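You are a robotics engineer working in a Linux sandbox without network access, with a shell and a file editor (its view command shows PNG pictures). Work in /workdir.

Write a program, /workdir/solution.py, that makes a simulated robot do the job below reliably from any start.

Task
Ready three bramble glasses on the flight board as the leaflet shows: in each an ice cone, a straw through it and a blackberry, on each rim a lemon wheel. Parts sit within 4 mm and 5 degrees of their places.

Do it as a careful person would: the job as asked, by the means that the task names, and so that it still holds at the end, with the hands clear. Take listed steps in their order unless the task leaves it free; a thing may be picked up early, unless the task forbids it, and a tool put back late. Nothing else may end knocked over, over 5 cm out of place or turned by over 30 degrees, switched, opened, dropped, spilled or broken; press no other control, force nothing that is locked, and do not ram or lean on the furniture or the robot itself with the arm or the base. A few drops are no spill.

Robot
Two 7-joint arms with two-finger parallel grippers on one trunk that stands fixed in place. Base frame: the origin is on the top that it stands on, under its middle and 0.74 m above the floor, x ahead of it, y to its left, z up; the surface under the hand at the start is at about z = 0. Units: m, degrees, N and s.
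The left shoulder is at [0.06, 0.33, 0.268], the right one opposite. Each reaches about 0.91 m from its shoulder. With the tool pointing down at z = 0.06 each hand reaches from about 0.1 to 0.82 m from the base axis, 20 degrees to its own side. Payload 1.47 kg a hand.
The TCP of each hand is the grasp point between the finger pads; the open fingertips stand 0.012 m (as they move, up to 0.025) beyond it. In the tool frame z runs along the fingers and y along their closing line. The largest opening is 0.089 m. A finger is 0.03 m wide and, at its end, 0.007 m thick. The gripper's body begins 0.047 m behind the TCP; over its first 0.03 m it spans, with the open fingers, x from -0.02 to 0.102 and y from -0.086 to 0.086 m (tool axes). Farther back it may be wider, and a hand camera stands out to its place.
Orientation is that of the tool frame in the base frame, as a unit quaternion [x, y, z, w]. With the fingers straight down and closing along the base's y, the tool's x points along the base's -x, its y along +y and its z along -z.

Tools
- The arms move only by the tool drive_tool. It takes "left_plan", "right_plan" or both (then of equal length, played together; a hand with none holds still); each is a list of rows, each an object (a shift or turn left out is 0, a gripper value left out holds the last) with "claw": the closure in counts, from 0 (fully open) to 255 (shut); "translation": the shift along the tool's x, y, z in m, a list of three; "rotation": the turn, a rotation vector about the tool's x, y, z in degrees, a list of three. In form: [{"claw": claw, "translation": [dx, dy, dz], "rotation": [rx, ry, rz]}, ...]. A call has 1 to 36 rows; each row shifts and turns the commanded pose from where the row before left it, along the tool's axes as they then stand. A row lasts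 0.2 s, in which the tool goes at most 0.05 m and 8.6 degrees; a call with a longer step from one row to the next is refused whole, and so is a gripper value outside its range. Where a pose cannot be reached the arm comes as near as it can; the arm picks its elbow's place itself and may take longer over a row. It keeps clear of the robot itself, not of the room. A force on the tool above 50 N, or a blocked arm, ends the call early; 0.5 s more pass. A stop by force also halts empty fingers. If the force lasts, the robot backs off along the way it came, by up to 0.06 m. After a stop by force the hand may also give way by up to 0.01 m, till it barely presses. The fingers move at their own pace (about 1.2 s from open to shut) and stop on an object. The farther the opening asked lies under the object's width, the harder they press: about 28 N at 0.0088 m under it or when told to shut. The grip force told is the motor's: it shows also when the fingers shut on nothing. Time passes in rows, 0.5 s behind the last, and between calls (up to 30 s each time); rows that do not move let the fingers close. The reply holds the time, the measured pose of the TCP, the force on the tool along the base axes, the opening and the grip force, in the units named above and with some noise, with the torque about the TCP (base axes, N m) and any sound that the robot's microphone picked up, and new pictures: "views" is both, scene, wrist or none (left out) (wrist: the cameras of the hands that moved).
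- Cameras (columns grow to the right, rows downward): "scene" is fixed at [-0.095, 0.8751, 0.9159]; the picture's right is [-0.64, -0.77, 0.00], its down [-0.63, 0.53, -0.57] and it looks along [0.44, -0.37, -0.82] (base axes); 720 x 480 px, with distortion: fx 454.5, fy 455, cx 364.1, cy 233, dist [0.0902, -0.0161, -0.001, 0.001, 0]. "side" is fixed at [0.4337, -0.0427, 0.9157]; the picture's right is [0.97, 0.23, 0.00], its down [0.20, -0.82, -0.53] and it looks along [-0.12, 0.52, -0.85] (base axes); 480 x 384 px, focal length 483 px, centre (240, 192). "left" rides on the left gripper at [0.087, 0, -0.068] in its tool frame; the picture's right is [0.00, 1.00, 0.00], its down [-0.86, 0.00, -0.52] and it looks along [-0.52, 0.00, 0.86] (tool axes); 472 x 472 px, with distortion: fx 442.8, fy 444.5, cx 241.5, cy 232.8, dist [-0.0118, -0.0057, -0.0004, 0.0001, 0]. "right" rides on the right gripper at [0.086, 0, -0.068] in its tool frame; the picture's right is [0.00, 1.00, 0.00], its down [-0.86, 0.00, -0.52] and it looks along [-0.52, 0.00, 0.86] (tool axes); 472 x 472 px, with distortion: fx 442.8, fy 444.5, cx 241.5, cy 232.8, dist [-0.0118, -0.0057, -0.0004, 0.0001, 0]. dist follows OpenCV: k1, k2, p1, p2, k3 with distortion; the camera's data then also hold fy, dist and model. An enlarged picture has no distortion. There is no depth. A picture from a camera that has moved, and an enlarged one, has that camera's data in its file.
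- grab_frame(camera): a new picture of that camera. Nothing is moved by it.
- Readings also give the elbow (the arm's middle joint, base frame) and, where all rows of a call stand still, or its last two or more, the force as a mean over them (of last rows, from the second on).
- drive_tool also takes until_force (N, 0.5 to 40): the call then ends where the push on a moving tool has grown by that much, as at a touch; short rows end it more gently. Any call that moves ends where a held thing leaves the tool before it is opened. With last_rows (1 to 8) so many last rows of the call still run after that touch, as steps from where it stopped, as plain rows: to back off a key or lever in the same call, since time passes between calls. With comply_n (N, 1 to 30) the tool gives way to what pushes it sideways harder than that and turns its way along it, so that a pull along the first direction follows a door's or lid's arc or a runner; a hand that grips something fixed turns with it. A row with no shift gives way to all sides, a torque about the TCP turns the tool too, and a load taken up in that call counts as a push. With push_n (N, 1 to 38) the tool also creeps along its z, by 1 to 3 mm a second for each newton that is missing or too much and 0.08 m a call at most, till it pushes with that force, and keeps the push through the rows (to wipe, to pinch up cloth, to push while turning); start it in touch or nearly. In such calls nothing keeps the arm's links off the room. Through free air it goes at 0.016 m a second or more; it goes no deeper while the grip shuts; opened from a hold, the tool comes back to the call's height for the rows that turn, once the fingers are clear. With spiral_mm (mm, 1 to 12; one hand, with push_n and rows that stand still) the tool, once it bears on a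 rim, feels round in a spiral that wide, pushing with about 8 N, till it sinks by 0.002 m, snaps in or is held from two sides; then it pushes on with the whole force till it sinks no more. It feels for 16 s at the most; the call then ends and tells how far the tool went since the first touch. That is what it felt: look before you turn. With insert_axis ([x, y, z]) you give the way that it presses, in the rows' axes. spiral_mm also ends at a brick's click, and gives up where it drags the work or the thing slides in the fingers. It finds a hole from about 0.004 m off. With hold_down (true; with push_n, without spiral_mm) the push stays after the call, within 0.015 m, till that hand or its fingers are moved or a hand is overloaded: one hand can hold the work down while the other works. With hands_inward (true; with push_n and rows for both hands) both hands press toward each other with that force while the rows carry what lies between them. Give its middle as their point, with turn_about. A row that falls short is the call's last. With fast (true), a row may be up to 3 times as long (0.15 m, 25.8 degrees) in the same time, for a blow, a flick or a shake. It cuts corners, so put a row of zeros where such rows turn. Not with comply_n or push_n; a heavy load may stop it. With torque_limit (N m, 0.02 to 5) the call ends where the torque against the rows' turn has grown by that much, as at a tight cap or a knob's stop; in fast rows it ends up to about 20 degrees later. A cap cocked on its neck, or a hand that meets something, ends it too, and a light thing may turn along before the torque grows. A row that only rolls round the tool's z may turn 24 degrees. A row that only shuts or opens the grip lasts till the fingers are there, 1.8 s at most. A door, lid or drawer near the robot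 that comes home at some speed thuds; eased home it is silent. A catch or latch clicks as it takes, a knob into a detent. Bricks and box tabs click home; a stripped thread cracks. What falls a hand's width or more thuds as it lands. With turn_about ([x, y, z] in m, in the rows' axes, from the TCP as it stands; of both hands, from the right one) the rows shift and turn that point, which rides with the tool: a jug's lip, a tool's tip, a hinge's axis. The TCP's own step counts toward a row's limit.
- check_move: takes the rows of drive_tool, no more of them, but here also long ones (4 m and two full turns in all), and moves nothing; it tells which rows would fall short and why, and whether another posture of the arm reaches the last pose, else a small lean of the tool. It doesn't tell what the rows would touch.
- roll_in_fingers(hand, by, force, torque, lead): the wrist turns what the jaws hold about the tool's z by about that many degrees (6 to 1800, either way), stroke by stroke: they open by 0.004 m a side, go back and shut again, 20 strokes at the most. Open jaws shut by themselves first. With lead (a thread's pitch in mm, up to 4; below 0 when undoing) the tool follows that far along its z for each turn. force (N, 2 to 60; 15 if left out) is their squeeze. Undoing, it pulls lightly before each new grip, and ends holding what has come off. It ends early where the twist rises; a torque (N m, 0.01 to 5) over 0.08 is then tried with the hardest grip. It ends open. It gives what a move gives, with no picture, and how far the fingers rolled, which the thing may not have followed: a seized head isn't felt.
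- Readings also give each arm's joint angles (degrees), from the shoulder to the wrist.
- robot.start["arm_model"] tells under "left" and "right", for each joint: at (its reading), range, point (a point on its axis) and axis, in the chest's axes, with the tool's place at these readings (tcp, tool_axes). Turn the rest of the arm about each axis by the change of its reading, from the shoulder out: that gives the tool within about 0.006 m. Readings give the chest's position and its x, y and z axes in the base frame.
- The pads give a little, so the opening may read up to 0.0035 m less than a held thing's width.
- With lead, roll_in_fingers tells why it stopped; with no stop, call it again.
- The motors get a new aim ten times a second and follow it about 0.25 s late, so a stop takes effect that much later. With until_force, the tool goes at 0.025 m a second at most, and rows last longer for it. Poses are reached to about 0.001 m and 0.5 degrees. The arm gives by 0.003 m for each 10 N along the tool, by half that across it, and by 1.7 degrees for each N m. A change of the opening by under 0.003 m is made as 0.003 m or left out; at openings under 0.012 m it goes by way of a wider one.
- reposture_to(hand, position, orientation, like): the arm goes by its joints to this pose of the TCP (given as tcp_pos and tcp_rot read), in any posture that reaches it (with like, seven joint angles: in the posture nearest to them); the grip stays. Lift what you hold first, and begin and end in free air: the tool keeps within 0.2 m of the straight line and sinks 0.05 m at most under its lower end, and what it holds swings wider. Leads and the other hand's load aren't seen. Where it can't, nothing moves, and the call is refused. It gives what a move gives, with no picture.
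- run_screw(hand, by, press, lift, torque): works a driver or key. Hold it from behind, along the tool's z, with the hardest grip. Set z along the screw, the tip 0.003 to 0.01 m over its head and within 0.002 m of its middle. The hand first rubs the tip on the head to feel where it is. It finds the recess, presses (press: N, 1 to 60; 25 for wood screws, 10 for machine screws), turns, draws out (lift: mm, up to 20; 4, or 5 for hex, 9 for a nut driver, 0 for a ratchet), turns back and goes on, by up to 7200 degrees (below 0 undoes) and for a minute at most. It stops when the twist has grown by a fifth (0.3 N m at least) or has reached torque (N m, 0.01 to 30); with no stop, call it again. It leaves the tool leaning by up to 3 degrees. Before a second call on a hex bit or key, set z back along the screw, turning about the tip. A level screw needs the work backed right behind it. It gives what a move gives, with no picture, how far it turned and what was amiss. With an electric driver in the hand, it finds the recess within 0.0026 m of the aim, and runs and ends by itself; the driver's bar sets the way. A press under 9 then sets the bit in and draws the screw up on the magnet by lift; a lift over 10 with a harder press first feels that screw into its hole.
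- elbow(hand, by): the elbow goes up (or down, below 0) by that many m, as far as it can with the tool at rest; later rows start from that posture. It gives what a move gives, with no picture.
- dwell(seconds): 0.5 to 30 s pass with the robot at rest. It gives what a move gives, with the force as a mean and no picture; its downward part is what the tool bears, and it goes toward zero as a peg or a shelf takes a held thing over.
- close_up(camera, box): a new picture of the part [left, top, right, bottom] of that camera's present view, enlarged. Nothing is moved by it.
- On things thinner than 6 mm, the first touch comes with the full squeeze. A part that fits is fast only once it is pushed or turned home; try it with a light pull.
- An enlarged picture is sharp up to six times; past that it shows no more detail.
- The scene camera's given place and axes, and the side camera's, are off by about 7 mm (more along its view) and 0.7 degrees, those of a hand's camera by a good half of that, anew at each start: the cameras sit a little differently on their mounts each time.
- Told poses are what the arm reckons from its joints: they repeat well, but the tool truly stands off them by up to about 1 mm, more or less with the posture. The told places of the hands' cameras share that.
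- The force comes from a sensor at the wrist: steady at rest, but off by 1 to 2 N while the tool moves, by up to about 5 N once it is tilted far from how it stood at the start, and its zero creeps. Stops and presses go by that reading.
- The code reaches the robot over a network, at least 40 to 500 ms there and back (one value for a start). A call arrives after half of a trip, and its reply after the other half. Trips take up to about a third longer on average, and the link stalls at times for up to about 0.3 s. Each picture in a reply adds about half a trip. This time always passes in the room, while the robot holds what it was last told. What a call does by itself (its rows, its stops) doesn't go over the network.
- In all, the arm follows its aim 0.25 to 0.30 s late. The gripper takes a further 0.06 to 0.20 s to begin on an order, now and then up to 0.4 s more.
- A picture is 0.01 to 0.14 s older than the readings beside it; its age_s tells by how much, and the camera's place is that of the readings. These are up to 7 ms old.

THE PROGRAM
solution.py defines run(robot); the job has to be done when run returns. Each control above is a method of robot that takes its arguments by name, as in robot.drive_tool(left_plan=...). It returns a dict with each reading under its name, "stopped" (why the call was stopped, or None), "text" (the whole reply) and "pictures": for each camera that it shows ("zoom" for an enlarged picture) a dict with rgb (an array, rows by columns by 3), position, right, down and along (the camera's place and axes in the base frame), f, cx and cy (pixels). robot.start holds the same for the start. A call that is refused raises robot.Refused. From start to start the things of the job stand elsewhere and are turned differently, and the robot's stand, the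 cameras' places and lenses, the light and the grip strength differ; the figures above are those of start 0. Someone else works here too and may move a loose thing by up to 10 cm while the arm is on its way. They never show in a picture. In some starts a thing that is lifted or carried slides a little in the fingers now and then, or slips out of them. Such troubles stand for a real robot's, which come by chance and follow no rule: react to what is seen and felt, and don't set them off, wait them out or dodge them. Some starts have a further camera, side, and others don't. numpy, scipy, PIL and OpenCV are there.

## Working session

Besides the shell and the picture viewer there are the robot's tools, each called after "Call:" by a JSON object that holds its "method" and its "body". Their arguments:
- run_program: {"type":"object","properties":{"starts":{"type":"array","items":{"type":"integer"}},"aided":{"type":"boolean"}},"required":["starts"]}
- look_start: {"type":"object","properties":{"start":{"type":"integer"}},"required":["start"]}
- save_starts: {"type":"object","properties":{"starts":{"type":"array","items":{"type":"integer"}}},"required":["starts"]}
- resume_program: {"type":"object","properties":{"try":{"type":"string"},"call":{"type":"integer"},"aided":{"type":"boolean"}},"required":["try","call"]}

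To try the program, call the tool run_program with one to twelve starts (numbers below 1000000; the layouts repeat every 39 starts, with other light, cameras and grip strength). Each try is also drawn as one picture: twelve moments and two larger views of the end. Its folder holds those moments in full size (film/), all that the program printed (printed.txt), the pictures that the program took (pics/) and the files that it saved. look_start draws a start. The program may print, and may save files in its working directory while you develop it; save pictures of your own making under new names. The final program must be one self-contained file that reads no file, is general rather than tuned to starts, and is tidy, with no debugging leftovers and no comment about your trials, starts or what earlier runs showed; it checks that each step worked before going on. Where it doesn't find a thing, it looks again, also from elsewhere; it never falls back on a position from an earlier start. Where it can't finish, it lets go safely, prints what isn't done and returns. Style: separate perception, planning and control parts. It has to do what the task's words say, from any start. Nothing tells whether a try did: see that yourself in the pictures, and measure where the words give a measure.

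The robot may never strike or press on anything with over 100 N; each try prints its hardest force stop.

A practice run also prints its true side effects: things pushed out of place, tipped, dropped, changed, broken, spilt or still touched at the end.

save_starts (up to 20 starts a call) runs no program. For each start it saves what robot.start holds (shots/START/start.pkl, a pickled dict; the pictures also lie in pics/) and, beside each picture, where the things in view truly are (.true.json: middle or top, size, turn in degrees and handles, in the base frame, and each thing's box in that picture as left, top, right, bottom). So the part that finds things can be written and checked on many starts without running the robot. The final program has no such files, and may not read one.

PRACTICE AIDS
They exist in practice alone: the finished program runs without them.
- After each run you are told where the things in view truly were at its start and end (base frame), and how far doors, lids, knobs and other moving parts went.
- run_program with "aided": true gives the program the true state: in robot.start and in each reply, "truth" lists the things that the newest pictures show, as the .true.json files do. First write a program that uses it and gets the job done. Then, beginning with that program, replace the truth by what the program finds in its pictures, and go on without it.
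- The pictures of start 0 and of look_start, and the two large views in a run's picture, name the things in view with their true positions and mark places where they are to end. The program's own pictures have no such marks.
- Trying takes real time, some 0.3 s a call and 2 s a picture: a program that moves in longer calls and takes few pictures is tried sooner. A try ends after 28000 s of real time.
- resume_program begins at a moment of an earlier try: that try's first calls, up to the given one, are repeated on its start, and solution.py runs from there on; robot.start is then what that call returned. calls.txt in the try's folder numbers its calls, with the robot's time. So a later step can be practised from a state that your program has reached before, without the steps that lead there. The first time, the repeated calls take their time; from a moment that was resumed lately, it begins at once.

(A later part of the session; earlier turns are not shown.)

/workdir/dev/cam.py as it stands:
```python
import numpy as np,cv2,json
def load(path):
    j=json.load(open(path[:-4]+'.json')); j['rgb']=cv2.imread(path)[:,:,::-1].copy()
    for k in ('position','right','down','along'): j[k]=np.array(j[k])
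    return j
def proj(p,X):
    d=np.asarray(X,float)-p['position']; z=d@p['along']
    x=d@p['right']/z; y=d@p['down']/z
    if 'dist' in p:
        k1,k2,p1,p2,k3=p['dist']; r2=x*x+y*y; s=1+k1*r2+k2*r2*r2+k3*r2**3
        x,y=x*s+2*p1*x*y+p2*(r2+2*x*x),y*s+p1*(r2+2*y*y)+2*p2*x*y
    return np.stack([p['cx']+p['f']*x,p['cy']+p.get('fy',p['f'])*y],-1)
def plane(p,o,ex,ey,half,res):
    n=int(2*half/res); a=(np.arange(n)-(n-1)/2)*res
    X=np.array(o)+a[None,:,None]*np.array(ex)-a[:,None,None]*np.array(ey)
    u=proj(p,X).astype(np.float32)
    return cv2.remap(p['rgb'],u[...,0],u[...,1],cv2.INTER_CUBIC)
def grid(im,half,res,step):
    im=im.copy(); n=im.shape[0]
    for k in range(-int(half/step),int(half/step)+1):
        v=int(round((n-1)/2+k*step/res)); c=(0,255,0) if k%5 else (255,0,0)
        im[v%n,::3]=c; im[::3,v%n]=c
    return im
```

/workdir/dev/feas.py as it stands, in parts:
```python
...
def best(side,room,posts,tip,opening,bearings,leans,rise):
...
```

Call:
{"method": "run_program", "body": {"starts": [129,136,137,138,139,140]}}

```text
start 129: the program ran to its end; ended at 1607 s after 1132 calls; force stops 0; side effects: none; picture: runs/096_start129/film.png
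truly, at the start (base frame, m): flight board middle [0.18, 0.104, 0.009], turned 97.0 degrees; serving glass middle [0.238, 0.383, 0.048], turned 102.0 degrees; ice cone middle [0.277, -0.166, 0.054], turned -96.0 degrees; purple straw middle [0.227, -0.313, 0.088], turned -91.0 degrees; garnish blackberry middle [0.453, 0.106, 0.013], turned 15.0 degrees; lemon wheel middle [0.484, 0.278, 0.032], turned -6.0 degrees; serving glass middle [0.336, 0.167, 0.048], turned 33.0 degrees; ice cone middle [0.367, -0.175, 0.054], turned -26.0 degrees; purple straw middle [0.272, -0.314, 0.088], turned -91.0 degrees; garnish blackberry middle [0.472, 0.064, 0.013], turned 24.0 degrees; lemon wheel middle [0.479, 0.234, 0.032], turned -6.0 degrees; serving glass middle [0.489, 0.414, 0.048], turned 165.0 degrees; ice cone middle [0.456, -0.185, 0.054], turned 44.0 degrees; purple straw middle [0.317, -0.315, 0.088], turned -91.0 degrees; garnish blackberry middle [0.491, 0.022, 0.013], turned 33.0 degrees; lemon wheel middle [0.475, 0.189, 0.032], turned -6.0 degrees
truly, at the end (base frame, m): flight board middle [0.18, 0.104, 0.009], turned 97.0 degrees; serving glass middle [0.181, 0.104, 0.059], turned 39.0 degrees; ice cone middle [0.166, 0.213, 0.076], turned -155.0 degrees; purple straw middle [0.164, 0.213, 0.106], turned -128.0 degrees; garnish blackberry middle [0.141, 0.223, 0.086], turned -107.0 degrees; lemon wheel middle [0.221, -0.035, 0.105], turned -48.0 degrees; serving glass middle [0.166, 0.213, 0.059], turned -139.0 degrees; ice cone middle [0.18, 0.104, 0.076], turned -5.0 degrees; purple straw middle [0.18, 0.104, 0.106], turned 21.0 degrees; garnish blackberry middle [0.156, 0.114, 0.087], turned 72.0 degrees; lemon wheel middle [0.207, 0.075, 0.105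], turned -48.0 degrees; serving glass middle [0.195, -0.006, 0.059], turned 96.0 degrees; ice cone middle [0.194, -0.006, 0.076], turned 55.0 degrees; purple straw middle [0.193, -0.006, 0.106], turned -155.0 degrees; garnish blackberry middle [0.17, 0.004, 0.085], turned 64.0 degrees; lemon wheel middle [0.192, 0.183, 0.105], turned -49.0 degrees
All three glasses are ready.

start 136: the program ran to its end; ended at 1806 s after 1398 calls; force stops 0; side effects: none; picture: runs/096_start136/film.png
truly, at the start (base frame, m): flight board middle [0.17, 0.548, 0.009], turned 150.0 degrees; serving glass middle [0.278, 0.917, 0.048], turned 103.0 degrees; ice cone middle [0.224, 0.335, 0.054], turned -89.0 degrees; purple straw middle [0.171, 0.17, 0.088], turned -83.0 degrees; garnish blackberry middle [0.427, 0.561, 0.013], turned -15.0 degrees; lemon wheel middle [0.434, 0.746, 0.032], turned -24.0 degrees; serving glass middle [0.267, 0.776, 0.048], turned -97.0 degrees; ice cone middle [0.314, 0.337, 0.054], turned -19.0 degrees; purple straw middle [0.215, 0.176, 0.088], turned -83.0 degrees; garnish blackberry middle [0.423, 0.515, 0.013], turned -6.0 degrees; lemon wheel middle [0.416, 0.704, 0.032], turned -24.0 degrees; serving glass middle [0.46, 0.876, 0.048], turned 31.0 degrees; ice cone middle [0.404, 0.339, 0.054], turned 51.0 degrees; purple straw middle [0.26, 0.181, 0.088], turned -83.0 degrees; garnish blackberry middle [0.419, 0.469, 0.013], turned 3.0 degrees; lemon wheel middle [0.398, 0.663, 0.032], turned -24.0 degrees
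truly, at the end (base frame, m): flight board middle [0.17, 0.548, 0.009], turned 150.0 degrees; serving glass middle [0.265, 0.494, 0.059], turned 102.0 degrees; ice cone middle [0.17, 0.548, 0.076], turned -15.0 degrees; purple straw middle [0.074, 0.603, 0.106], turned 13.0 degrees; garnish blackberry middle [0.053, 0.589, 0.085], turned -59.0 degrees; lemon wheel middle [0.114, 0.608, 0.105], turned 4.0 degrees; serving glass middle [0.171, 0.548, 0.059], turned -66.0 degrees; ice cone middle [0.265, 0.494, 0.076], turned -15.0 degrees; purple straw middle [0.169, 0.547, 0.106], turned -27.0 degrees; garnish blackberry middle [0.147, 0.535, 0.087], turned -56.0 degrees; lemon wheel middle [0.304, 0.497, 0.105], turned 4.0 degrees; serving glass middle [0.076, 0.604, 0.059], turned 64.0 degrees; ice cone middle [0.075, 0.604, 0.076], turned 107.0 degrees; purple straw middle [0.264, 0.492, 0.106], turned -36.0 degrees; garnish blackberry middle [0.243, 0.48, 0.086], turned -62.0 degrees; lemon wheel middle [0.209, 0.551, 0.105], turned 4.0 degrees
All three glasses are ready.

start 137: the program ran to its end; ended at 1696 s after 1249 calls; force stops 0; side effects: none; picture: runs/096_start137/film.png
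truly, at the start (base frame, m): flight board middle [0.287, 0.236, 0.009], turned -65.0 degrees; serving glass middle [0.471, 0.644, 0.048], turned 133.0 degrees; ice cone middle [0.265, -0.007, 0.054], turned -94.0 degrees; purple straw middle [0.346, -0.117, 0.088], turned -92.0 degrees; garnish blackberry middle [0.48, 0.209, 0.013], turned -17.0 degrees; lemon wheel middle [0.495, 0.402, 0.032], turned -2.0 degrees; ice cone middle [0.355, -0.013, 0.054], turned -24.0 degrees; purple straw middle [0.391, -0.119, 0.088], turned -92.0 degrees; garnish blackberry middle [0.474, 0.163, 0.013], turned -8.0 degrees; lemon wheel middle [0.493, 0.357, 0.032], turned -2.0 degrees; serving glass middle [0.434, 0.515, 0.048], turned -179.0 degrees; ice cone middle [0.444, -0.019, 0.054], turned 46.0 degrees; purple straw middle [0.436, -0.12, 0.088], turned -92.0 degrees; garnish blackberry middle [0.469, 0.118, 0.013], turned 1.0 degrees; lemon wheel middle [0.491, 0.312, 0.032], turned -2.0 degrees; freezer tray middle [0.355, -0.013, 0.006], turned -94.0 degrees
truly, at the end (base frame, m): flight board middle [0.288, 0.236, 0.009], turned -66.0 degrees; serving glass middle [0.335, 0.136, 0.059], turned 112.0 degrees; ice cone middle [0.243, 0.337, 0.076], turned -78.0 degrees; purple straw middle [0.242, 0.337, 0.106], turned -69.0 degrees; garnish blackberry middle [0.216, 0.338, 0.086], turned -92.0 degrees; lemon wheel middle [0.368, 0.117, 0.105], turned -31.0 degrees; serving glass middle [0.244, 0.336, 0.059], turned 60.0 degrees; ice cone middle [0.288, 0.236, 0.076], turned 11.0 degrees; purple straw middle [0.287, 0.236, 0.106], turned -70.0 degrees; garnish blackberry middle [0.262, 0.237, 0.086], turned -97.0 degrees; lemon wheel middle [0.323, 0.215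, 0.105], turned -31.0 degrees; serving glass middle [0.289, 0.236, 0.059], turned -132.0 degrees; ice cone middle [0.334, 0.136, 0.076], turned 41.0 degrees; purple straw middle [0.333, 0.136, 0.106], turned -82.0 degrees; garnish blackberry middle [0.308, 0.138, 0.087], turned -95.0 degrees; lemon wheel middle [0.277, 0.316, 0.105], turned -31.0 degrees
All three glasses are ready.

start 138: the program ran to its end; ended at 1728 s after 1216 calls; force stops 0; side effects: none; picture: runs/096_start138/film.png
truly, at the start (base frame, m): flight board middle [0.277, 0.046, 0.009], turned -87.0 degrees; serving glass middle [0.12, 0.211, 0.048], turned 116.0 degrees; ice cone middle [0.259, -0.213, 0.054], turned -94.0 degrees; purple straw middle [0.204, -0.359, 0.088], turned -104.0 degrees; garnish blackberry middle [0.434, 0.007, 0.013], turned -16.0 degrees; lemon wheel middle [0.487, 0.189, 0.032], turned 1.0 degrees; serving glass middle [0.373, 0.279, 0.048], turned 163.0 degrees; ice cone middle [0.349, -0.22, 0.054], turned -24.0 degrees; purple straw middle [0.248, -0.37, 0.088], turned -104.0 degrees; garnish blackberry middle [0.43, -0.039, 0.013], turned -7.0 degrees; lemon wheel middle [0.488, 0.144, 0.032], turned 1.0 degrees; serving glass middle [0.422, 0.417, 0.048], turned 147.0 degrees; ice cone middle [0.439, -0.227, 0.054], turned 46.0 degrees; purple straw middle [0.291, -0.381, 0.088], turned -104.0 degrees; garnish blackberry middle [0.425, -0.085, 0.013], turned 2.0 degrees; lemon wheel middle [0.489, 0.099, 0.032], turned 1.0 degrees
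truly, at the end (base frame, m): flight board middle [0.277, 0.046, 0.009], turned -87.0 degrees; serving glass middle [0.276, 0.048, 0.059], turned 87.0 degrees; ice cone middle [0.272, 0.157, 0.076], turned -40.0 degrees; purple straw middle [0.273, 0.156, 0.106], turned -70.0 degrees; garnish blackberry middle [0.295, 0.146, 0.086], turned 61.0 degrees; lemon wheel middle [0.258, -0.031, 0.105], turned -53.0 degrees; serving glass middle [0.271, 0.157, 0.059], turned 136.0 degrees; ice cone middle [0.276, 0.048, 0.076], turned 19.0 degrees; purple straw middle [0.277, 0.047, 0.106], turned 18.0 degrees; garnish blackberry middle [0.3, 0.036, 0.086], turned -115.0 degrees; lemon wheel middle [0.248, 0.188, 0.105], turned -53.0 degrees; serving glass middle [0.281, -0.063, 0.059], turned 134.0 degrees; ice cone middle [0.281, -0.062, 0.076], turned 49.0 degrees; purple straw middle [0.283, -0.063, 0.106], turned -177.0 degrees; garnish blackberry middle [0.305, -0.074, 0.087], turned -116.0 degrees; lemon wheel middle [0.253, 0.079, 0.105], turned 127.0 degrees
All three glasses are ready.

start 139: the program ran to its end; ended at 1540 s after 1235 calls; force stops 0; side effects: none; picture: runs/096_start139/film.png
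truly, at the start (base frame, m): flight board middle [0.169, 0.09, 0.009], turned 110.0 degrees; serving glass middle [0.16, 0.443, 0.048], turned 12.0 degrees; ice cone middle [0.241, -0.183, 0.054], turned -91.0 degrees; purple straw middle [0.279, -0.317, 0.088], turned -73.0 degrees; garnish blackberry middle [0.373, 0.029, 0.013], turned -30.0 degrees; lemon wheel middle [0.413, 0.199, 0.032], turned -7.0 degrees; serving glass middle [0.411, 0.29, 0.048], turned -90.0 degrees; ice cone middle [0.331, -0.183, 0.054], turned -21.0 degrees; purple straw middle [0.322, -0.304, 0.088], turned -73.0 degrees; garnish blackberry middle [0.357, -0.015, 0.013], turned -21.0 degrees; lemon wheel middle [0.407, 0.155, 0.032], turned -7.0 degrees; serving glass middle [0.341, 0.408, 0.048], turned -128.0 degrees; ice cone middle [0.421, -0.184, 0.054], turned 49.0 degrees; purple straw middle [0.365, -0.291, 0.088], turned -73.0 degrees; garnish blackberry middle [0.341, -0.058, 0.013], turned -12.0 degrees; lemon wheel middle [0.402, 0.11, 0.032], turned -7.0 degrees
truly, at the end (base frame, m): flight board middle [0.169, 0.091, 0.009], turned 109.0 degrees; serving glass middle [0.132, 0.194, 0.059], turned -74.0 degrees; ice cone middle [0.132, 0.194, 0.076], turned -118.0 degrees; purple straw middle [0.131, 0.194, 0.106], turned 91.0 degrees; garnish blackberry middle [0.106, 0.201, 0.085], turned -107.0 degrees; lemon wheel middle [0.237, -0.037, 0.105], turned -36.0 degrees; serving glass middle [0.17, 0.09, 0.059], turned -78.0 degrees; ice cone middle [0.17, 0.09, 0.076], turned 6.0 degrees; purple straw middle [0.168, 0.09, 0.106], turned -128.0 degrees; garnish blackberry middle [0.143, 0.094, 0.085], turned -97.0 degrees; lemon wheel middle [0.164, 0.171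, 0.105], turned -36.0 degrees; serving glass middle [0.206, -0.014, 0.059], turned 117.0 degrees; ice cone middle [0.205, -0.014, 0.076], turned 36.0 degrees; purple straw middle [0.204, -0.013, 0.106], turned -128.0 degrees; garnish blackberry middle [0.179, -0.009, 0.086], turned -97.0 degrees; lemon wheel middle [0.201, 0.068, 0.105], turned -36.0 degrees
All three glasses are ready.

start 140: the program ran to its end; ended at 1645 s after 1225 calls; force stops 0; side effects: none; picture: runs/096_start140/film.png
truly, at the start (base frame, m): flight board middle [0.18, 0.541, 0.009], turned 147.0 degrees; serving glass middle [0.191, 0.782, 0.048], turned -166.0 degrees; ice cone middle [0.249, 0.28, 0.054], turned -86.0 degrees; purple straw middle [0.319, 0.128, 0.088], turned -91.0 degrees; garnish blackberry middle [0.455, 0.503, 0.013], turned -24.0 degrees; lemon wheel middle [0.405, 0.681, 0.032], turned -1.0 degrees; serving glass middle [0.393, 0.794, 0.048], turned -55.0 degrees; ice cone middle [0.339, 0.286, 0.054], turned -16.0 degrees; purple straw middle [0.364, 0.127, 0.088], turned -91.0 degrees; garnish blackberry middle [0.444, 0.458, 0.013], turned -15.0 degrees; lemon wheel middle [0.404, 0.636, 0.032], turned -1.0 degrees; serving glass middle [0.283, 0.91, 0.048], turned 90.0 degrees; ice cone middle [0.429, 0.293, 0.054], turned 54.0 degrees; purple straw middle [0.409, 0.127, 0.088], turned -91.0 degrees; garnish blackberry middle [0.433, 0.414, 0.013], turned -6.0 degrees; lemon wheel middle [0.403, 0.591, 0.032], turned -1.0 degrees
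truly, at the end (base frame, m): flight board middle [0.18, 0.541, 0.009], turned 147.0 degrees; serving glass middle [0.18, 0.541, 0.059], turned 143.0 degrees; ice cone middle [0.18, 0.542, 0.076], turned -17.0 degrees; purple straw middle [0.179, 0.541, 0.106], turned -19.0 degrees; garnish blackberry middle [0.066, 0.589, 0.086], turned -64.0 degrees; lemon wheel middle [0.128, 0.602, 0.105], turned 1.0 degrees; serving glass middle [0.272, 0.482, 0.059], turned -103.0 degrees; ice cone middle [0.272, 0.481, 0.076], turned 12.0 degrees; purple straw middle [0.272, 0.48, 0.106], turned -36.0 degrees; garnish blackberry middle [0.157, 0.528, 0.085], turned -63.0 degrees; lemon wheel middle [0.311, 0.483, 0.105], turned 1.0 degrees; serving glass middle [0.089, 0.602, 0.059], turned 101.0 degrees; ice cone middle [0.089, 0.601, 0.076], turned 132.0 degrees; purple straw middle [0.088, 0.601, 0.106], turned -18.0 degrees; garnish blackberry middle [0.249, 0.469, 0.086], turned -66.0 degrees; lemon wheel middle [0.219, 0.543, 0.105], turned 1.0 degrees
All three glasses are ready.
```

```bash
cd /workdir && ls runs/096_start136 runs/096_start136/film && cat dev/meas.py | head -40
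```

```text
runs/096_start136:
calls.txt
film
film.png
pics
printed.txt
solution.py

runs/096_start136/film:
00_0s.png
01_59s.png
02_112s.png
03_178s.png
04_276s.png
05_426s.png
06_648s.png
07_842s.png
08_1043s.png
09_1224s.png
10_1507s.png
11_1806s.png
import sys; sys.path.insert(0,'dev')
from cam import *
P='runs/005_start0/pics/'
im=cv2.imread(P+'002_zoom.png')[::-1,::-1].copy()
g=cv2.cvtColor(cv2.resize(im,None,fx=4,fy=4,interpolation=cv2.INTER_CUBIC),cv2.COLOR_BGR2GRAY)
m=(g<110).astype(np.uint8); m=cv2.morphologyEx(m,cv2.MORPH_OPEN,np.ones((15,15)))
c=max(cv2.findContours(m,0,1)[0],key=cv2.contourArea)[:,0].astype(float)
q=cv2.approxPolyDP(c.astype(np.float32),40,True)[:,0]
q=np.array([q[np.argmin(q@d)] for d in ([1,1],[-1,1],[-1,-1],[1,-1])])
L=[]
for i in range(4):
    a,b=q[i],q[(i+1)%4]; t=(b-a)/np.linalg.norm(b-a); n=np.array([-t[1],t[0]])
    s=c[(abs((c-a)@n)<12)&((c-a)@t>30)&((c-b)@t<-30)]
    v=cv2.fitLine(s.astype(np.float32),cv2.DIST_HUBER,0,.01,.01)[:,0]; L.append(np.cross([v[2],v[3],1],[v[2]+v[0],v[3]+v[1],1]))
q=np.array([np.cross(L[i-1],L[i]) for i in range(4)]); q=q[:,:2]/q[:,2:]
S=5;e=0.3
H=cv2.getPerspectiveTransform(np.float32(q),np.float32([[-e,-e],[330+e,-e],[330+e,110+e],[-e,110+e]])*S)
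w=cv2.warpPerspective(cv2.resize(im,None,fx=4,fy=4,interpolation=cv2.INTER_CUBIC),H,(330*S,110*S))
hsv=cv2.cvtColor(w,cv2.COLOR_BGR2HSV)
y=((hsv[...,0]>15)&(hsv[...,0]<35)&(hsv[...,1]>150)&(hsv[...,2]>90)).astype(np.uint8)
n,l,st,ce=cv2.connectedComponentsWithStats(y)
for i in range(1,n):
    if st[i,4]>1000:
        p=np.argwhere(l==i)[:,::-1]/S; p=(p-[165,55])*[1,-1]; ev,V=np.linalg.eigh(np.cov(p.T)); print('lemon',p.mean(0),np.degrees(np.arctan(V[1,1]/V[0,1])),np.sqrt(12*ev))
gb=cv2.GaussianBlur(hsv[...,2],(0,0),3)
for cx in (-110,0,110):
    x0,y0=int((165+cx-32)*S),int((55+8)*S)
    sub=gb[y0:y0+30*S,x0:x0+30*S]; mk=(sub>0.7*sub.max()).astype(np.uint8); mk=cv2.morphologyEx(mk,cv2.MORPH_CLOSE,np.ones((9,9)));mk=cv2.morphologyEx(mk,cv2.MORPH_OPEN,np.ones((19,19)))
    p=(np.argwhere(mk)[:,::-1]+[x0,y0])/S; p=(p-[165,55])*[1,-1]; ev,V=np.linalg.eigh(np.cov(p.T)); print('berry',p.mean(0),4*np.sqrt(ev),np.degrees(np.arctan(V[1,1]/V[0,1])))
for cx in (-110,0,110):
    cv2.circle(w,((165+cx)*S,55*S),41*S,(0,255,0),1); cv2.circle(w,((165+cx)*S,55*S),2,(0,255,0),1)
a=grid(plane(load(P+'028_zoom.png'),[0.37,0.295,0.104],[0,-1,0],[1,0,0],.0165,.00006),.0165,.00006,.002)
c,s=np.cos(np.radians(27)),np.sin(np.radians(27))
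b=grid(plane(load(P+'014_zoom.png'),[0.443-s*.0035,0.65+c*.0035,0.032],[-c,-s,0],[0,0,1],.0275,.0001),.0275,.0001,.002)
d=grid(plane(load(P+'023_zoom.png'),[0.223,0.578,0.018],[0,-1,0],[1,0,0],.055,.0002),.055,.0002,.005)
row=np.hstack([cv2.resize(x,(550,550)) for x in (a,b,d)])[:,:,::-1]
cv2.imwrite('dev/v.png',np.vstack([w,row]))
```

View /workdir/runs/096_start136/film.png

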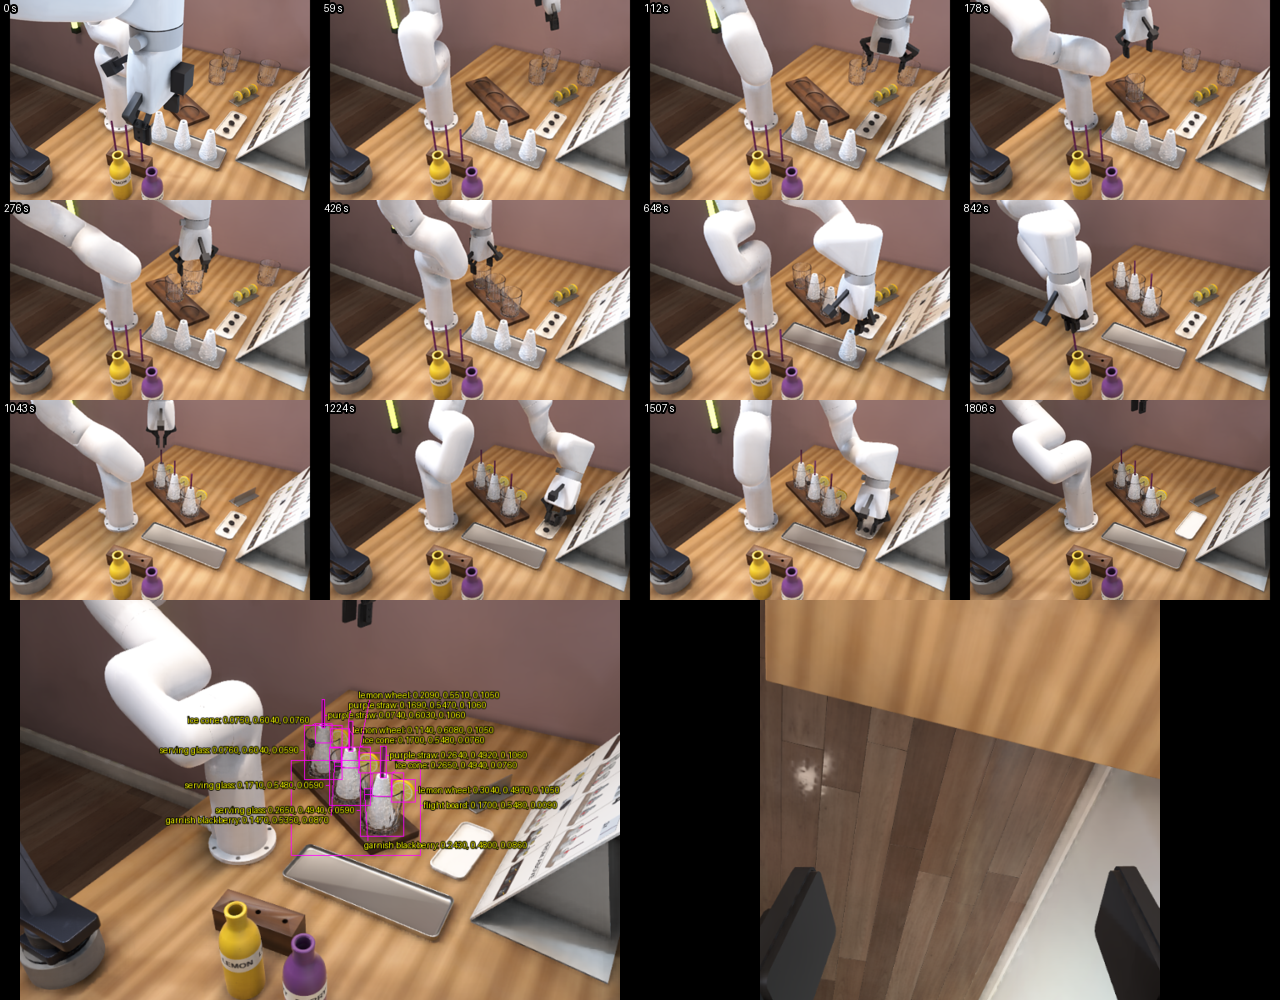

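```bash
cd /workdir && cat > dev/score.py <<'EOF'
import re,sys,numpy as np
SPEC={'glass':(0,0,.059),'cone':(0,0,.076),'straw':(0,0,.106),'wheel':(.0396,34.4,.105),'berry':(.027,241.5,.085)}
for line in open(sys.argv[1]):
    if not line.strip(): continue
    name,rest=line.split(':',1); T=[]
    for item in rest.split(';'):
        k,*v=item.split(); T.append((k,np.array(v[:3],float)/1000,float(v[3])))
    b=next(t for t in T if t[0]=='board'); best=None
    for yaw in (b[2],b[2]+180):
        h=lambda a:np.array([np.cos(np.radians(a)),np.sin(np.radians(a)),0]); out={}; ang={}
        for k,(r,a,z) in SPEC.items():
            for i in (-1,0,1):
                p=b[1]*[1,1,0]+i*.11*h(yaw)+r*h(yaw+a)+[0,0,z]
                t=min((t for t in T if t[0]==k),key=lambda t:np.linalg.norm(t[1]-p))
                out.setdefault(k,[]).append(np.linalg.norm(t[1]-p)*1000)
                if k in('wheel','berry'): ang.setdefault(k,[]).append(round((t[2]-yaw-a-(90 if k=='berry' else 0)+90)%180-90))
        w=max(max(v) for v in out.values())
        if best is None or w<best[0]: best=w,out,ang
    print(name,'worst %.1f'%best[0],{k:round(float(max(v)),1) for k,v in best[1].items()},best[2])
EOF
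cat > dev/ends096.txt <<'EOF'
129: board 180 104 9 97; glass 181 104 59 0; cone 166 213 76 0; straw 164 213 106 0; berry 141 223 86 -107; wheel 221 -35 105 -48; glass 166 213 59 0; cone 180 104 76 0; straw 180 104 106 0; berry 156 114 87 72; wheel 207 75 105 -48; glass 195 -6 59 0; cone 194 -6 76 0; straw 193 -6 106 0; berry 170 4 85 64; wheel 192 183 105 -49
136: board 170 548 9 150; glass 265 494 59 0; cone 170 548 76 0; straw 74 603 106 0; berry 53 589 85 -59; wheel 114 608 105 4; glass 171 548 59 0; cone 265 494 76 0; straw 169 547 106 0; berry 147 535 87 -56; wheel 304 497 105 4; glass 76 604 59 0; cone 75 604 76 0; straw 264 492 106 0; berry 243 480 86 -62; wheel 209 551 105 4
137: board 288 236 9 -66; glass 335 136 59 0; cone 243 337 76 0; straw 242 337 106 0; berry 216 338 86 -92; wheel 368 117 105 -31; glass 244 336 59 0; cone 288 236 76 0; straw 287 236 106 0; berry 262 237 86 -97; wheel 323 215 105 -31; glass 289 236 59 0; cone 334 136 76 0; straw 333 136 106 0; berry 308 138 87 -95; wheel 277 316 105 -31
138: board 277 46 9 -87; glass 276 48 59 0; cone 272 157 76 0; straw 273 156 106 0; berry 295 146 86 61; wheel 258 -31 105 -53; glass 271 157 59 0; cone 276 48 76 0; straw 277 47 106 0; berry 300 36 86 -115; wheel 248 188 105 -53; glass 281 -63 59 0; cone 281 -62 76 0; straw 283 -63 106 0; berry 305 -74 87 -116; wheel 253 79 105 127
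139: board 169 91 9 109; glass 132 194 59 0; cone 132 194 76 0; straw 131 194 106 0; berry 106 201 85 -107; wheel 237 -37 105 -36; glass 170 90 59 0; cone 170 90 76 0; straw 168 90 106 0; berry 143 94 85 -97; wheel 164 171 105 -36; glass 206 -14 59 0; cone 205 -14 76 0; straw 204 -13 106 0; berry 179 -9 86 -97; wheel 201 68 105 -36
140: board 180 541 9 147; glass 180 541 59 0; cone 180 542 76 0; straw 179 541 106 0; berry 66 589 86 -64; wheel 128 602 105 1; glass 272 482 59 0; cone 272 481 76 0; straw 272 480 106 0; berry 157 528 85 -63; wheel 311 483 105 1; glass 89 602 59 0; cone 89 601 76 0; straw 88 601 106 0; berry 249 469 86 -66; wheel 219 543 105 1
EOF
python3 dev/score.py dev/ends096.txt
```

```text
129 worst 2.6 {'glass': 1.8, 'cone': 1.0, 'straw': 2.6, 'wheel': 1.4, 'berry': 2.3} {'wheel': [0, 1, 1], 'berry': [4, 4, -4]}
136 worst 2.3 {'glass': 1.6, 'cone': 1.0, 'straw': 1.6, 'wheel': 2.0, 'berry': 2.3} {'wheel': [0, 0, 0], 'berry': [0, 2, -4]}
137 worst 3.0 {'glass': 2.3, 'cone': 1.4, 'straw': 1.4, 'wheel': 2.7, 'berry': 3.0} {'wheel': [1, 1, 1], 'berry': [2, -2, 0]}
138 worst 3.3 {'glass': 2.2, 'cone': 2.6, 'straw': 1.8, 'wheel': 1.6, 'berry': 3.3} {'wheel': [0, 0, 0], 'berry': [0, 0, -4]}
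139 worst 2.4 {'glass': 1.6, 'cone': 1.6, 'straw': 2.4, 'wheel': 1.1, 'berry': 1.6} {'wheel': [1, 1, 1], 'berry': [-8, 2, 2]}
140 worst 2.4 {'glass': 1.7, 'cone': 1.3, 'straw': 1.1, 'wheel': 1.3, 'berry': 2.4} {'wheel': [0, 0, 0], 'berry': [-2, -2, -4]}
```

Call:
{"method": "run_program", "body": {"starts": [141,142,143,144,145,146]}}

```text
start 141: the program ran to its end; ended at 1795 s after 1386 calls; force stops 0; side effects: none; picture: runs/097_start141/film.png
truly, at the start (base frame, m): flight board middle [0.289, 0.171, 0.009], turned 75.0 degrees; serving glass middle [0.42, 0.501, 0.048], turned 172.0 degrees; ice cone middle [0.293, -0.117, 0.054], turned -93.0 degrees; purple straw middle [0.242, -0.238, 0.088], turned -90.0 degrees; garnish blackberry middle [0.46, 0.075, 0.013], turned -7.0 degrees; lemon wheel middle [0.467, 0.253, 0.032], turned 21.0 degrees; serving glass middle [0.48, 0.376, 0.048], turned 76.0 degrees; ice cone middle [0.383, -0.122, 0.054], turned -23.0 degrees; purple straw middle [0.287, -0.238, 0.088], turned -90.0 degrees; garnish blackberry middle [0.463, 0.029, 0.013], turned 2.0 degrees; lemon wheel middle [0.483, 0.211, 0.032], turned 21.0 degrees; serving glass middle [0.159, 0.458, 0.048], turned -85.0 degrees; ice cone middle [0.473, -0.127, 0.054], turned 47.0 degrees; purple straw middle [0.332, -0.238, 0.088], turned -90.0 degrees; garnish blackberry middle [0.465, -0.017, 0.013], turned 11.0 degrees; lemon wheel middle [0.499, 0.169, 0.032], turned 21.0 degrees
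truly, at the end (base frame, m): flight board middle [0.289, 0.171, 0.009], turned 75.0 degrees; serving glass middle [0.289, 0.171, 0.059], turned 131.0 degrees; ice cone middle [0.317, 0.277, 0.076], turned -57.0 degrees; purple straw middle [0.261, 0.066, 0.106], turned -60.0 degrees; garnish blackberry middle [0.298, 0.295, 0.087], turned 51.0 degrees; lemon wheel middle [0.331, 0.24, 0.105], turned -71.0 degrees; serving glass middle [0.318, 0.277, 0.059], turned 64.0 degrees; ice cone middle [0.289, 0.171, 0.076], turned 3.0 degrees; purple straw middle [0.288, 0.172, 0.106], turned -59.0 degrees; garnish blackberry middle [0.27, 0.189, 0.086], turned -130.0 degrees; lemon wheel middle [0.303, 0.134, 0.105], turned -71.0 degrees; serving glass middle [0.261, 0.064, 0.059], turned 73.0 degrees; ice cone middle [0.261, 0.065, 0.076], turned 63.0 degrees; purple straw middle [0.316, 0.278, 0.106], turned -45.0 degrees; garnish blackberry middle [0.241, 0.081, 0.085], turned 43.0 degrees; lemon wheel middle [0.274, 0.027, 0.105], turned -70.0 degrees
All three glasses are ready.

start 142: the program ran to its end; ended at 1505 s after 1244 calls; force stops 0; side effects: none; picture: runs/097_start142/film.png
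truly, at the start (base frame, m): flight board middle [0.306, 0.219, 0.009], turned -84.0 degrees; serving glass middle [0.183, 0.484, 0.048], turned 32.0 degrees; ice cone middle [0.24, -0.032, 0.054], turned -86.0 degrees; purple straw middle [0.21, -0.153, 0.088], turned -79.0 degrees; garnish blackberry middle [0.458, 0.2, 0.013], turned -11.0 degrees; lemon wheel middle [0.437, 0.361, 0.032], turned -4.0 degrees; serving glass middle [0.376, 0.455, 0.048], turned 86.0 degrees; ice cone middle [0.33, -0.026, 0.054], turned -16.0 degrees; purple straw middle [0.255, -0.144, 0.088], turned -79.0 degrees; garnish blackberry middle [0.457, 0.154, 0.013], turned -2.0 degrees; lemon wheel middle [0.434, 0.316, 0.032], turned -4.0 degrees; serving glass middle [0.387, 0.614, 0.048], turned 140.0 degrees; ice cone middle [0.42, -0.02, 0.054], turned 54.0 degrees; purple straw middle [0.299, -0.136, 0.088], turned -79.0 degrees; garnish blackberry middle [0.457, 0.108, 0.013], turned 7.0 degrees; lemon wheel middle [0.431, 0.271, 0.032], turned -4.0 degrees
truly, at the end (base frame, m): flight board middle [0.306, 0.219, 0.009], turned -84.0 degrees; serving glass middle [0.307, 0.219, 0.059], turned 18.0 degrees; ice cone middle [0.306, 0.22, 0.076], turned -68.0 degrees; purple straw middle [0.317, 0.109, 0.106], turned -39.0 degrees; garnish blackberry middle [0.27, 0.338, 0.087], turned 66.0 degrees; lemon wheel middle [0.344, 0.081, 0.105], turned -50.0 degrees; serving glass middle [0.295, 0.328, 0.059], turned 77.0 degrees; ice cone middle [0.294, 0.328, 0.076], turned 22.0 degrees; purple straw middle [0.305, 0.22, 0.106], turned -51.0 degrees; garnish blackberry middle [0.282, 0.23, 0.085], turned -108.0 degrees; lemon wheel middle [0.32, 0.298, 0.105], turned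 -50.0 degrees; serving glass middle [0.319, 0.11, 0.059], turned 101.0 degrees; ice cone middle [0.318, 0.11, 0.076], turned 52.0 degrees; purple straw middle [0.293, 0.328, 0.106], turned -9.0 degrees; garnish blackberry middle [0.294, 0.121, 0.086], turned -113.0 degrees; lemon wheel middle [0.332, 0.189, 0.105], turned -50.0 degrees
All three glasses are ready.

start 143: the program ran to its end; ended at 1854 s after 1396 calls; force stops 0; side effects: none; picture: runs/097_start143/film.png
truly, at the start (base frame, m): flight board middle [0.208, 0.095, 0.009], turned 119.0 degrees; serving glass middle [0.468, 0.408, 0.048], turned 141.0 degrees; ice cone middle [0.291, -0.201, 0.054], turned -90.0 degrees; purple straw middle [0.293, -0.305, 0.088], turned -121.0 degrees; garnish blackberry middle [0.411, -0.009, 0.013], turned 22.0 degrees; lemon wheel middle [0.394, 0.165, 0.032], turned -3.0 degrees; serving glass middle [0.411, 0.268, 0.048], turned -49.0 degrees; ice cone middle [0.381, -0.201, 0.054], turned -20.0 degrees; purple straw middle [0.332, -0.328, 0.088], turned -121.0 degrees; garnish blackberry middle [0.436, -0.048, 0.013], turned 31.0 degrees; lemon wheel middle [0.392, 0.121, 0.032], turned -3.0 degrees; serving glass middle [0.215, 0.411, 0.048], turned 116.0 degrees; ice cone middle [0.471, -0.202, 0.054], turned 50.0 degrees; purple straw middle [0.371, -0.352, 0.088], turned -121.0 degrees; garnish blackberry middle [0.46, -0.087, 0.013], turned 40.0 degrees; lemon wheel middle [0.389, 0.076, 0.032], turned -3.0 degrees
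truly, at the end (base frame, m): flight board middle [0.208, 0.095, 0.009], turned 119.0 degrees; serving glass middle [0.262, -0.002, 0.059], turned 125.0 degrees; ice cone middle [0.16, 0.19, 0.076], turned -14.0 degrees; purple straw middle [0.161, 0.191, 0.106], turned 46.0 degrees; lemon wheel middle [0.191, 0.174, 0.105], turned 153.0 degrees; serving glass middle [0.209, 0.096, 0.059], turned -140.0 degrees; ice cone middle [0.208, 0.095, 0.076], turned 17.0 degrees; purple straw middle [0.207, 0.095, 0.106], turned -3.0 degrees; garnish blackberry middle [0.181, 0.095, 0.086], turned -87.0 degrees; lemon wheel middle [0.297, -0.018, 0.105], turned -26.0 degrees; serving glass middle [0.156, 0.19, 0.059], turned 55.0 degrees; ice cone middle [0.261, -0.002, 0.076], turned 47.0 degrees; purple straw middle [0.26, -0.002, 0.106], turned -76.0 degrees; garnish blackberry middle [0.235, -0.002, 0.086], turned 91.0 degrees; lemon wheel middle [0.243, 0.078, 0.105], turned -26.0 degrees; yellow pourer middle [0.255, -0.611, 0.049], turned 15.0 degrees
Not done: the ice cone of seat 1 is not seen to be in its place; the blackberry of seat 1 is not seen to be in its place.

start 144: the program ran to its end; ended at 1471 s after 1235 calls; force stops 0; side effects: none; picture: runs/097_start144/film.png
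truly, at the start (base frame, m): flight board middle [0.247, 0.543, 0.009], turned -122.0 degrees; serving glass middle [0.133, 0.793, 0.048], turned 9.0 degrees; ice cone middle [0.255, 0.286, 0.054], turned -89.0 degrees; purple straw middle [0.299, 0.143, 0.088], turned -98.0 degrees; garnish blackberry middle [0.464, 0.509, 0.013], turned -10.0 degrees; lemon wheel middle [0.475, 0.682, 0.032], turned 0.0 degrees; serving glass middle [0.411, 0.786, 0.048], turned 95.0 degrees; ice cone middle [0.345, 0.288, 0.054], turned -19.0 degrees; purple straw middle [0.344, 0.136, 0.088], turned -98.0 degrees; garnish blackberry middle [0.464, 0.463, 0.013], turned -1.0 degrees; lemon wheel middle [0.475, 0.637, 0.032], turned 0.0 degrees; serving glass middle [0.233, 0.943, 0.048], turned -45.0 degrees; ice cone middle [0.435, 0.29, 0.054], turned 51.0 degrees; purple straw middle [0.388, 0.13, 0.088], turned -98.0 degrees; garnish blackberry middle [0.463, 0.417, 0.013], turned 8.0 degrees; lemon wheel middle [0.475, 0.592, 0.032], turned 0.0 degrees
truly, at the end (base frame, m): flight board middle [0.247, 0.543, 0.009], turned -122.0 degrees; serving glass middle [0.188, 0.45, 0.059], turned -13.0 degrees; ice cone middle [0.188, 0.45, 0.076], turned -14.0 degrees; purple straw middle [0.19, 0.449, 0.106], turned -45.0 degrees; garnish blackberry middle [0.259, 0.519, 0.085], turned 29.0 degrees; lemon wheel middle [0.303, 0.677, 0.105], turned -87.0 degrees; serving glass middle [0.246, 0.543, 0.059], turned 63.0 degrees; ice cone middle [0.246, 0.542, 0.076], turned 45.0 degrees; purple straw middle [0.247, 0.542, 0.106], turned -32.0 degrees; garnish blackberry middle [0.202, 0.427, 0.086], turned -151.0 degrees; lemon wheel middle [0.244, 0.582, 0.105], turned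 -88.0 degrees; serving glass middle [0.305, 0.638, 0.059], turned -61.0 degrees; ice cone middle [0.305, 0.638, 0.076], turned 104.0 degrees; purple straw middle [0.306, 0.637, 0.106], turned -16.0 degrees; garnish blackberry middle [0.318, 0.615, 0.086], turned 30.0 degrees; lemon wheel middle [0.186, 0.489, 0.105], turned -87.0 degrees
All three glasses are ready.

start 145: the program ran to its end; ended at 1564 s after 1266 calls; force stops 0; side effects: none; picture: runs/097_start145/film.png
truly, at the start (base frame, m): flight board middle [0.218, 0.03, 0.009], turned 124.0 degrees; serving glass middle [0.2, 0.274, 0.048], turned -93.0 degrees; ice cone middle [0.26, -0.221, 0.054], turned -94.0 degrees; purple straw middle [0.311, -0.356, 0.088], turned -83.0 degrees; garnish blackberry middle [0.43, -0.031, 0.013], turned -10.0 degrees; lemon wheel middle [0.46, 0.156, 0.032], turned 4.0 degrees; serving glass middle [0.411, 0.305, 0.048], turned -44.0 degrees; ice cone middle [0.35, -0.227, 0.054], turned -24.0 degrees; purple straw middle [0.356, -0.35, 0.088], turned -83.0 degrees; garnish blackberry middle [0.43, -0.077, 0.013], turned -1.0 degrees; lemon wheel middle [0.464, 0.112, 0.032], turned 4.0 degrees; serving glass middle [0.358, 0.432, 0.048], turned -99.0 degrees; ice cone middle [0.44, -0.232, 0.054], turned 46.0 degrees; purple straw middle [0.401, -0.345, 0.088], turned -83.0 degrees; garnish blackberry middle [0.43, -0.123, 0.013], turned 8.0 degrees; lemon wheel middle [0.467, 0.067, 0.032], turned 4.0 degrees
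truly, at the end (base frame, m): flight board middle [0.218, 0.03, 0.009], turned 124.0 degrees; serving glass middle [0.157, 0.122, 0.059], turned -119.0 degrees; ice cone middle [0.156, 0.123, 0.076], turned -40.0 degrees; purple straw middle [0.155, 0.122, 0.106], turned 64.0 degrees; garnish blackberry middle [0.13, 0.119, 0.087], turned 94.0 degrees; lemon wheel middle [0.193, 0.108, 0.105], turned -22.0 degrees; serving glass middle [0.218, 0.03, 0.059], turned -70.0 degrees; ice cone middle [0.217, 0.03, 0.076], turned 21.0 degrees; purple straw middle [0.216, 0.029, 0.106], turned -26.0 degrees; garnish blackberry middle [0.191, 0.028, 0.087], turned 98.0 degrees; lemon wheel middle [0.315, -0.077, 0.105], turned -22.0 degrees; serving glass middle [0.279, -0.062, 0.059], turned -95.0 degrees; ice cone middle [0.279, -0.062, 0.076], turned 21.0 degrees; purple straw middle [0.277, -0.062, 0.106], turned -27.0 degrees; garnish blackberry middle [0.253, -0.065, 0.087], turned 96.0 degrees; lemon wheel middle [0.254, 0.015, 0.105], turned -22.0 degrees
All three glasses are ready.

start 146: the program ran to its end; ended at 2048 s after 1511 calls; force stops 0; side effects: none; picture: runs/097_start146/film.png
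truly, at the start (base frame, m): flight board middle [0.237, 0.017, 0.009], turned -9.0 degrees; serving glass middle [0.206, 0.297, 0.048], turned -179.0 degrees; ice cone middle [0.281, -0.22, 0.054], turned -90.0 degrees; purple straw middle [0.272, -0.326, 0.088], turned -103.0 degrees; garnish blackberry middle [0.464, -0.008, 0.013], turned -8.0 degrees; lemon wheel middle [0.483, 0.157, 0.032], turned -9.0 degrees; serving glass middle [0.352, 0.244, 0.048], turned -7.0 degrees; ice cone middle [0.371, -0.22, 0.054], turned -20.0 degrees; purple straw middle [0.316, -0.336, 0.088], turned -103.0 degrees; garnish blackberry middle [0.466, -0.054, 0.013], turned 1.0 degrees; lemon wheel middle [0.476, 0.113, 0.032], turned -9.0 degrees; serving glass middle [0.483, 0.365, 0.048], turned -2.0 degrees; ice cone middle [0.461, -0.219, 0.054], turned 50.0 degrees; purple straw middle [0.36, -0.345, 0.088], turned -103.0 degrees; garnish blackberry middle [0.467, -0.1, 0.013], turned 10.0 degrees; lemon wheel middle [0.469, 0.068, 0.032], turned -9.0 degrees
truly, at the end (base frame, m): flight board middle [0.237, 0.017, 0.009], turned -9.0 degrees; serving glass middle [0.13, 0.035, 0.059], turned -158.0 degrees; ice cone middle [0.13, 0.034, 0.076], turned -23.0 degrees; purple straw middle [0.13, 0.033, 0.106], turned 6.0 degrees; garnish blackberry middle [0.112, 0.015, 0.086], turned 145.0 degrees; lemon wheel middle [0.381, 0.015, 0.105], turned 25.0 degrees; serving glass middle [0.345, -0.002, 0.059], turned -74.0 degrees; ice cone middle [0.236, 0.018, 0.076], turned 6.0 degrees; purple straw middle [0.236, 0.017, 0.106], turned -24.0 degrees; garnish blackberry middle [0.219, -0.003, 0.086], turned 141.0 degrees; lemon wheel middle [0.272, 0.035, 0.105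], turned 25.0 degrees; serving glass middle [0.236, 0.018, 0.059], turned -60.0 degrees; ice cone middle [0.345, -0.003, 0.076], turned 67.0 degrees; purple straw middle [0.344, -0.003, 0.106], turned 171.0 degrees; garnish blackberry middle [0.329, -0.023, 0.087], turned -40.0 degrees; lemon wheel middle [0.165, 0.052, 0.105], turned 25.0 degrees
All three glasses are ready.
```

```bash
cd /workdir && cat > dev/ends097.txt <<'EOF'
141: board 289 171 9 75; glass 289 171 59 0; cone 317 277 76 0; straw 261 66 106 0; berry 298 295 87 51; wheel 331 240 105 -71; glass 318 277 59 0; cone 289 171 76 0; straw 288 172 106 0; berry 270 189 86 -130; wheel 303 134 105 -71; glass 261 64 59 0; cone 261 65 76 0; straw 316 278 106 0; berry 241 81 85 43; wheel 274 27 105 -70
142: board 306 219 9 -84; glass 307 219 59 0; cone 306 220 76 0; straw 317 109 106 0; berry 270 338 87 66; wheel 344 81 105 -50; glass 295 328 59 0; cone 294 328 76 0; straw 305 220 106 0; berry 282 230 85 -108; wheel 320 298 105 -50; glass 319 110 59 0; cone 318 110 76 0; straw 293 328 106 0; berry 294 121 86 -113; wheel 332 189 105 -50
144: board 247 543 9 -122; glass 188 450 59 0; cone 188 450 76 0; straw 190 449 106 0; berry 259 519 85 29; wheel 303 677 105 -87; glass 246 543 59 0; cone 246 542 76 0; straw 247 542 106 0; berry 202 427 86 -151; wheel 244 582 105 -88; glass 305 638 59 0; cone 305 638 76 0; straw 306 637 106 0; berry 318 615 86 30; wheel 186 489 105 -87
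145: board 218 30 9 124; glass 157 122 59 0; cone 156 123 76 0; straw 155 122 106 0; berry 130 119 87 94; wheel 193 108 105 -22; glass 218 30 59 0; cone 217 30 76 0; straw 216 29 106 0; berry 191 28 87 98; wheel 315 -77 105 -22; glass 279 -62 59 0; cone 279 -62 76 0; straw 277 -62 106 0; berry 253 -65 87 96; wheel 254 15 105 -22
146: board 237 17 9 -9; glass 130 35 59 0; cone 130 34 76 0; straw 130 33 106 0; berry 112 15 86 145; wheel 381 15 105 25; glass 345 -2 59 0; cone 236 18 76 0; straw 236 17 106 0; berry 219 -3 86 141; wheel 272 35 105 25; glass 236 18 59 0; cone 345 -3 76 0; straw 344 -3 106 0; berry 329 -23 87 -40; wheel 165 52 105 25
EOF
python3 dev/score.py dev/ends097.txt; wc -l runs/097_start143/calls.txt; ls runs/097_start143/pics | wc -l; tail -3 runs/097_start143/calls.txt | cut -c1-200
```

```text
141 worst 2.3 {'glass': 0.9, 'cone': 0.5, 'straw': 1.6, 'wheel': 0.9, 'berry': 2.3} {'wheel': [0, 0, 1], 'berry': [4, 4, -4]}
142 worst 2.2 {'glass': 1.6, 'cone': 1.0, 'straw': 1.6, 'wheel': 1.8, 'berry': 2.2} {'wheel': [0, 0, 0], 'berry': [-2, 4, 0]}
144 worst 2.5 {'glass': 1.7, 'cone': 1.7, 'straw': 1.5, 'wheel': 1.5, 'berry': 2.5} {'wheel': [1, 0, 1], 'berry': [0, 0, 0]}
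145 worst 2.6 {'glass': 1.0, 'cone': 1.9, 'straw': 2.6, 'wheel': 1.8, 'berry': 2.4} {'wheel': [0, 0, 0], 'berry': [-2, 2, 0]}
146 worst 3.2 {'glass': 1.9, 'cone': 2.9, 'straw': 3.2, 'wheel': 1.8, 'berry': 2.4} {'wheel': [0, 0, 0], 'berry': [2, -2, -2]}
1396 runs/097_start143/calls.txt
462
1394 1849.2 s reposture_to
1395 1851.5 s reposture_to
1396 1853.8 s reposture_to
```

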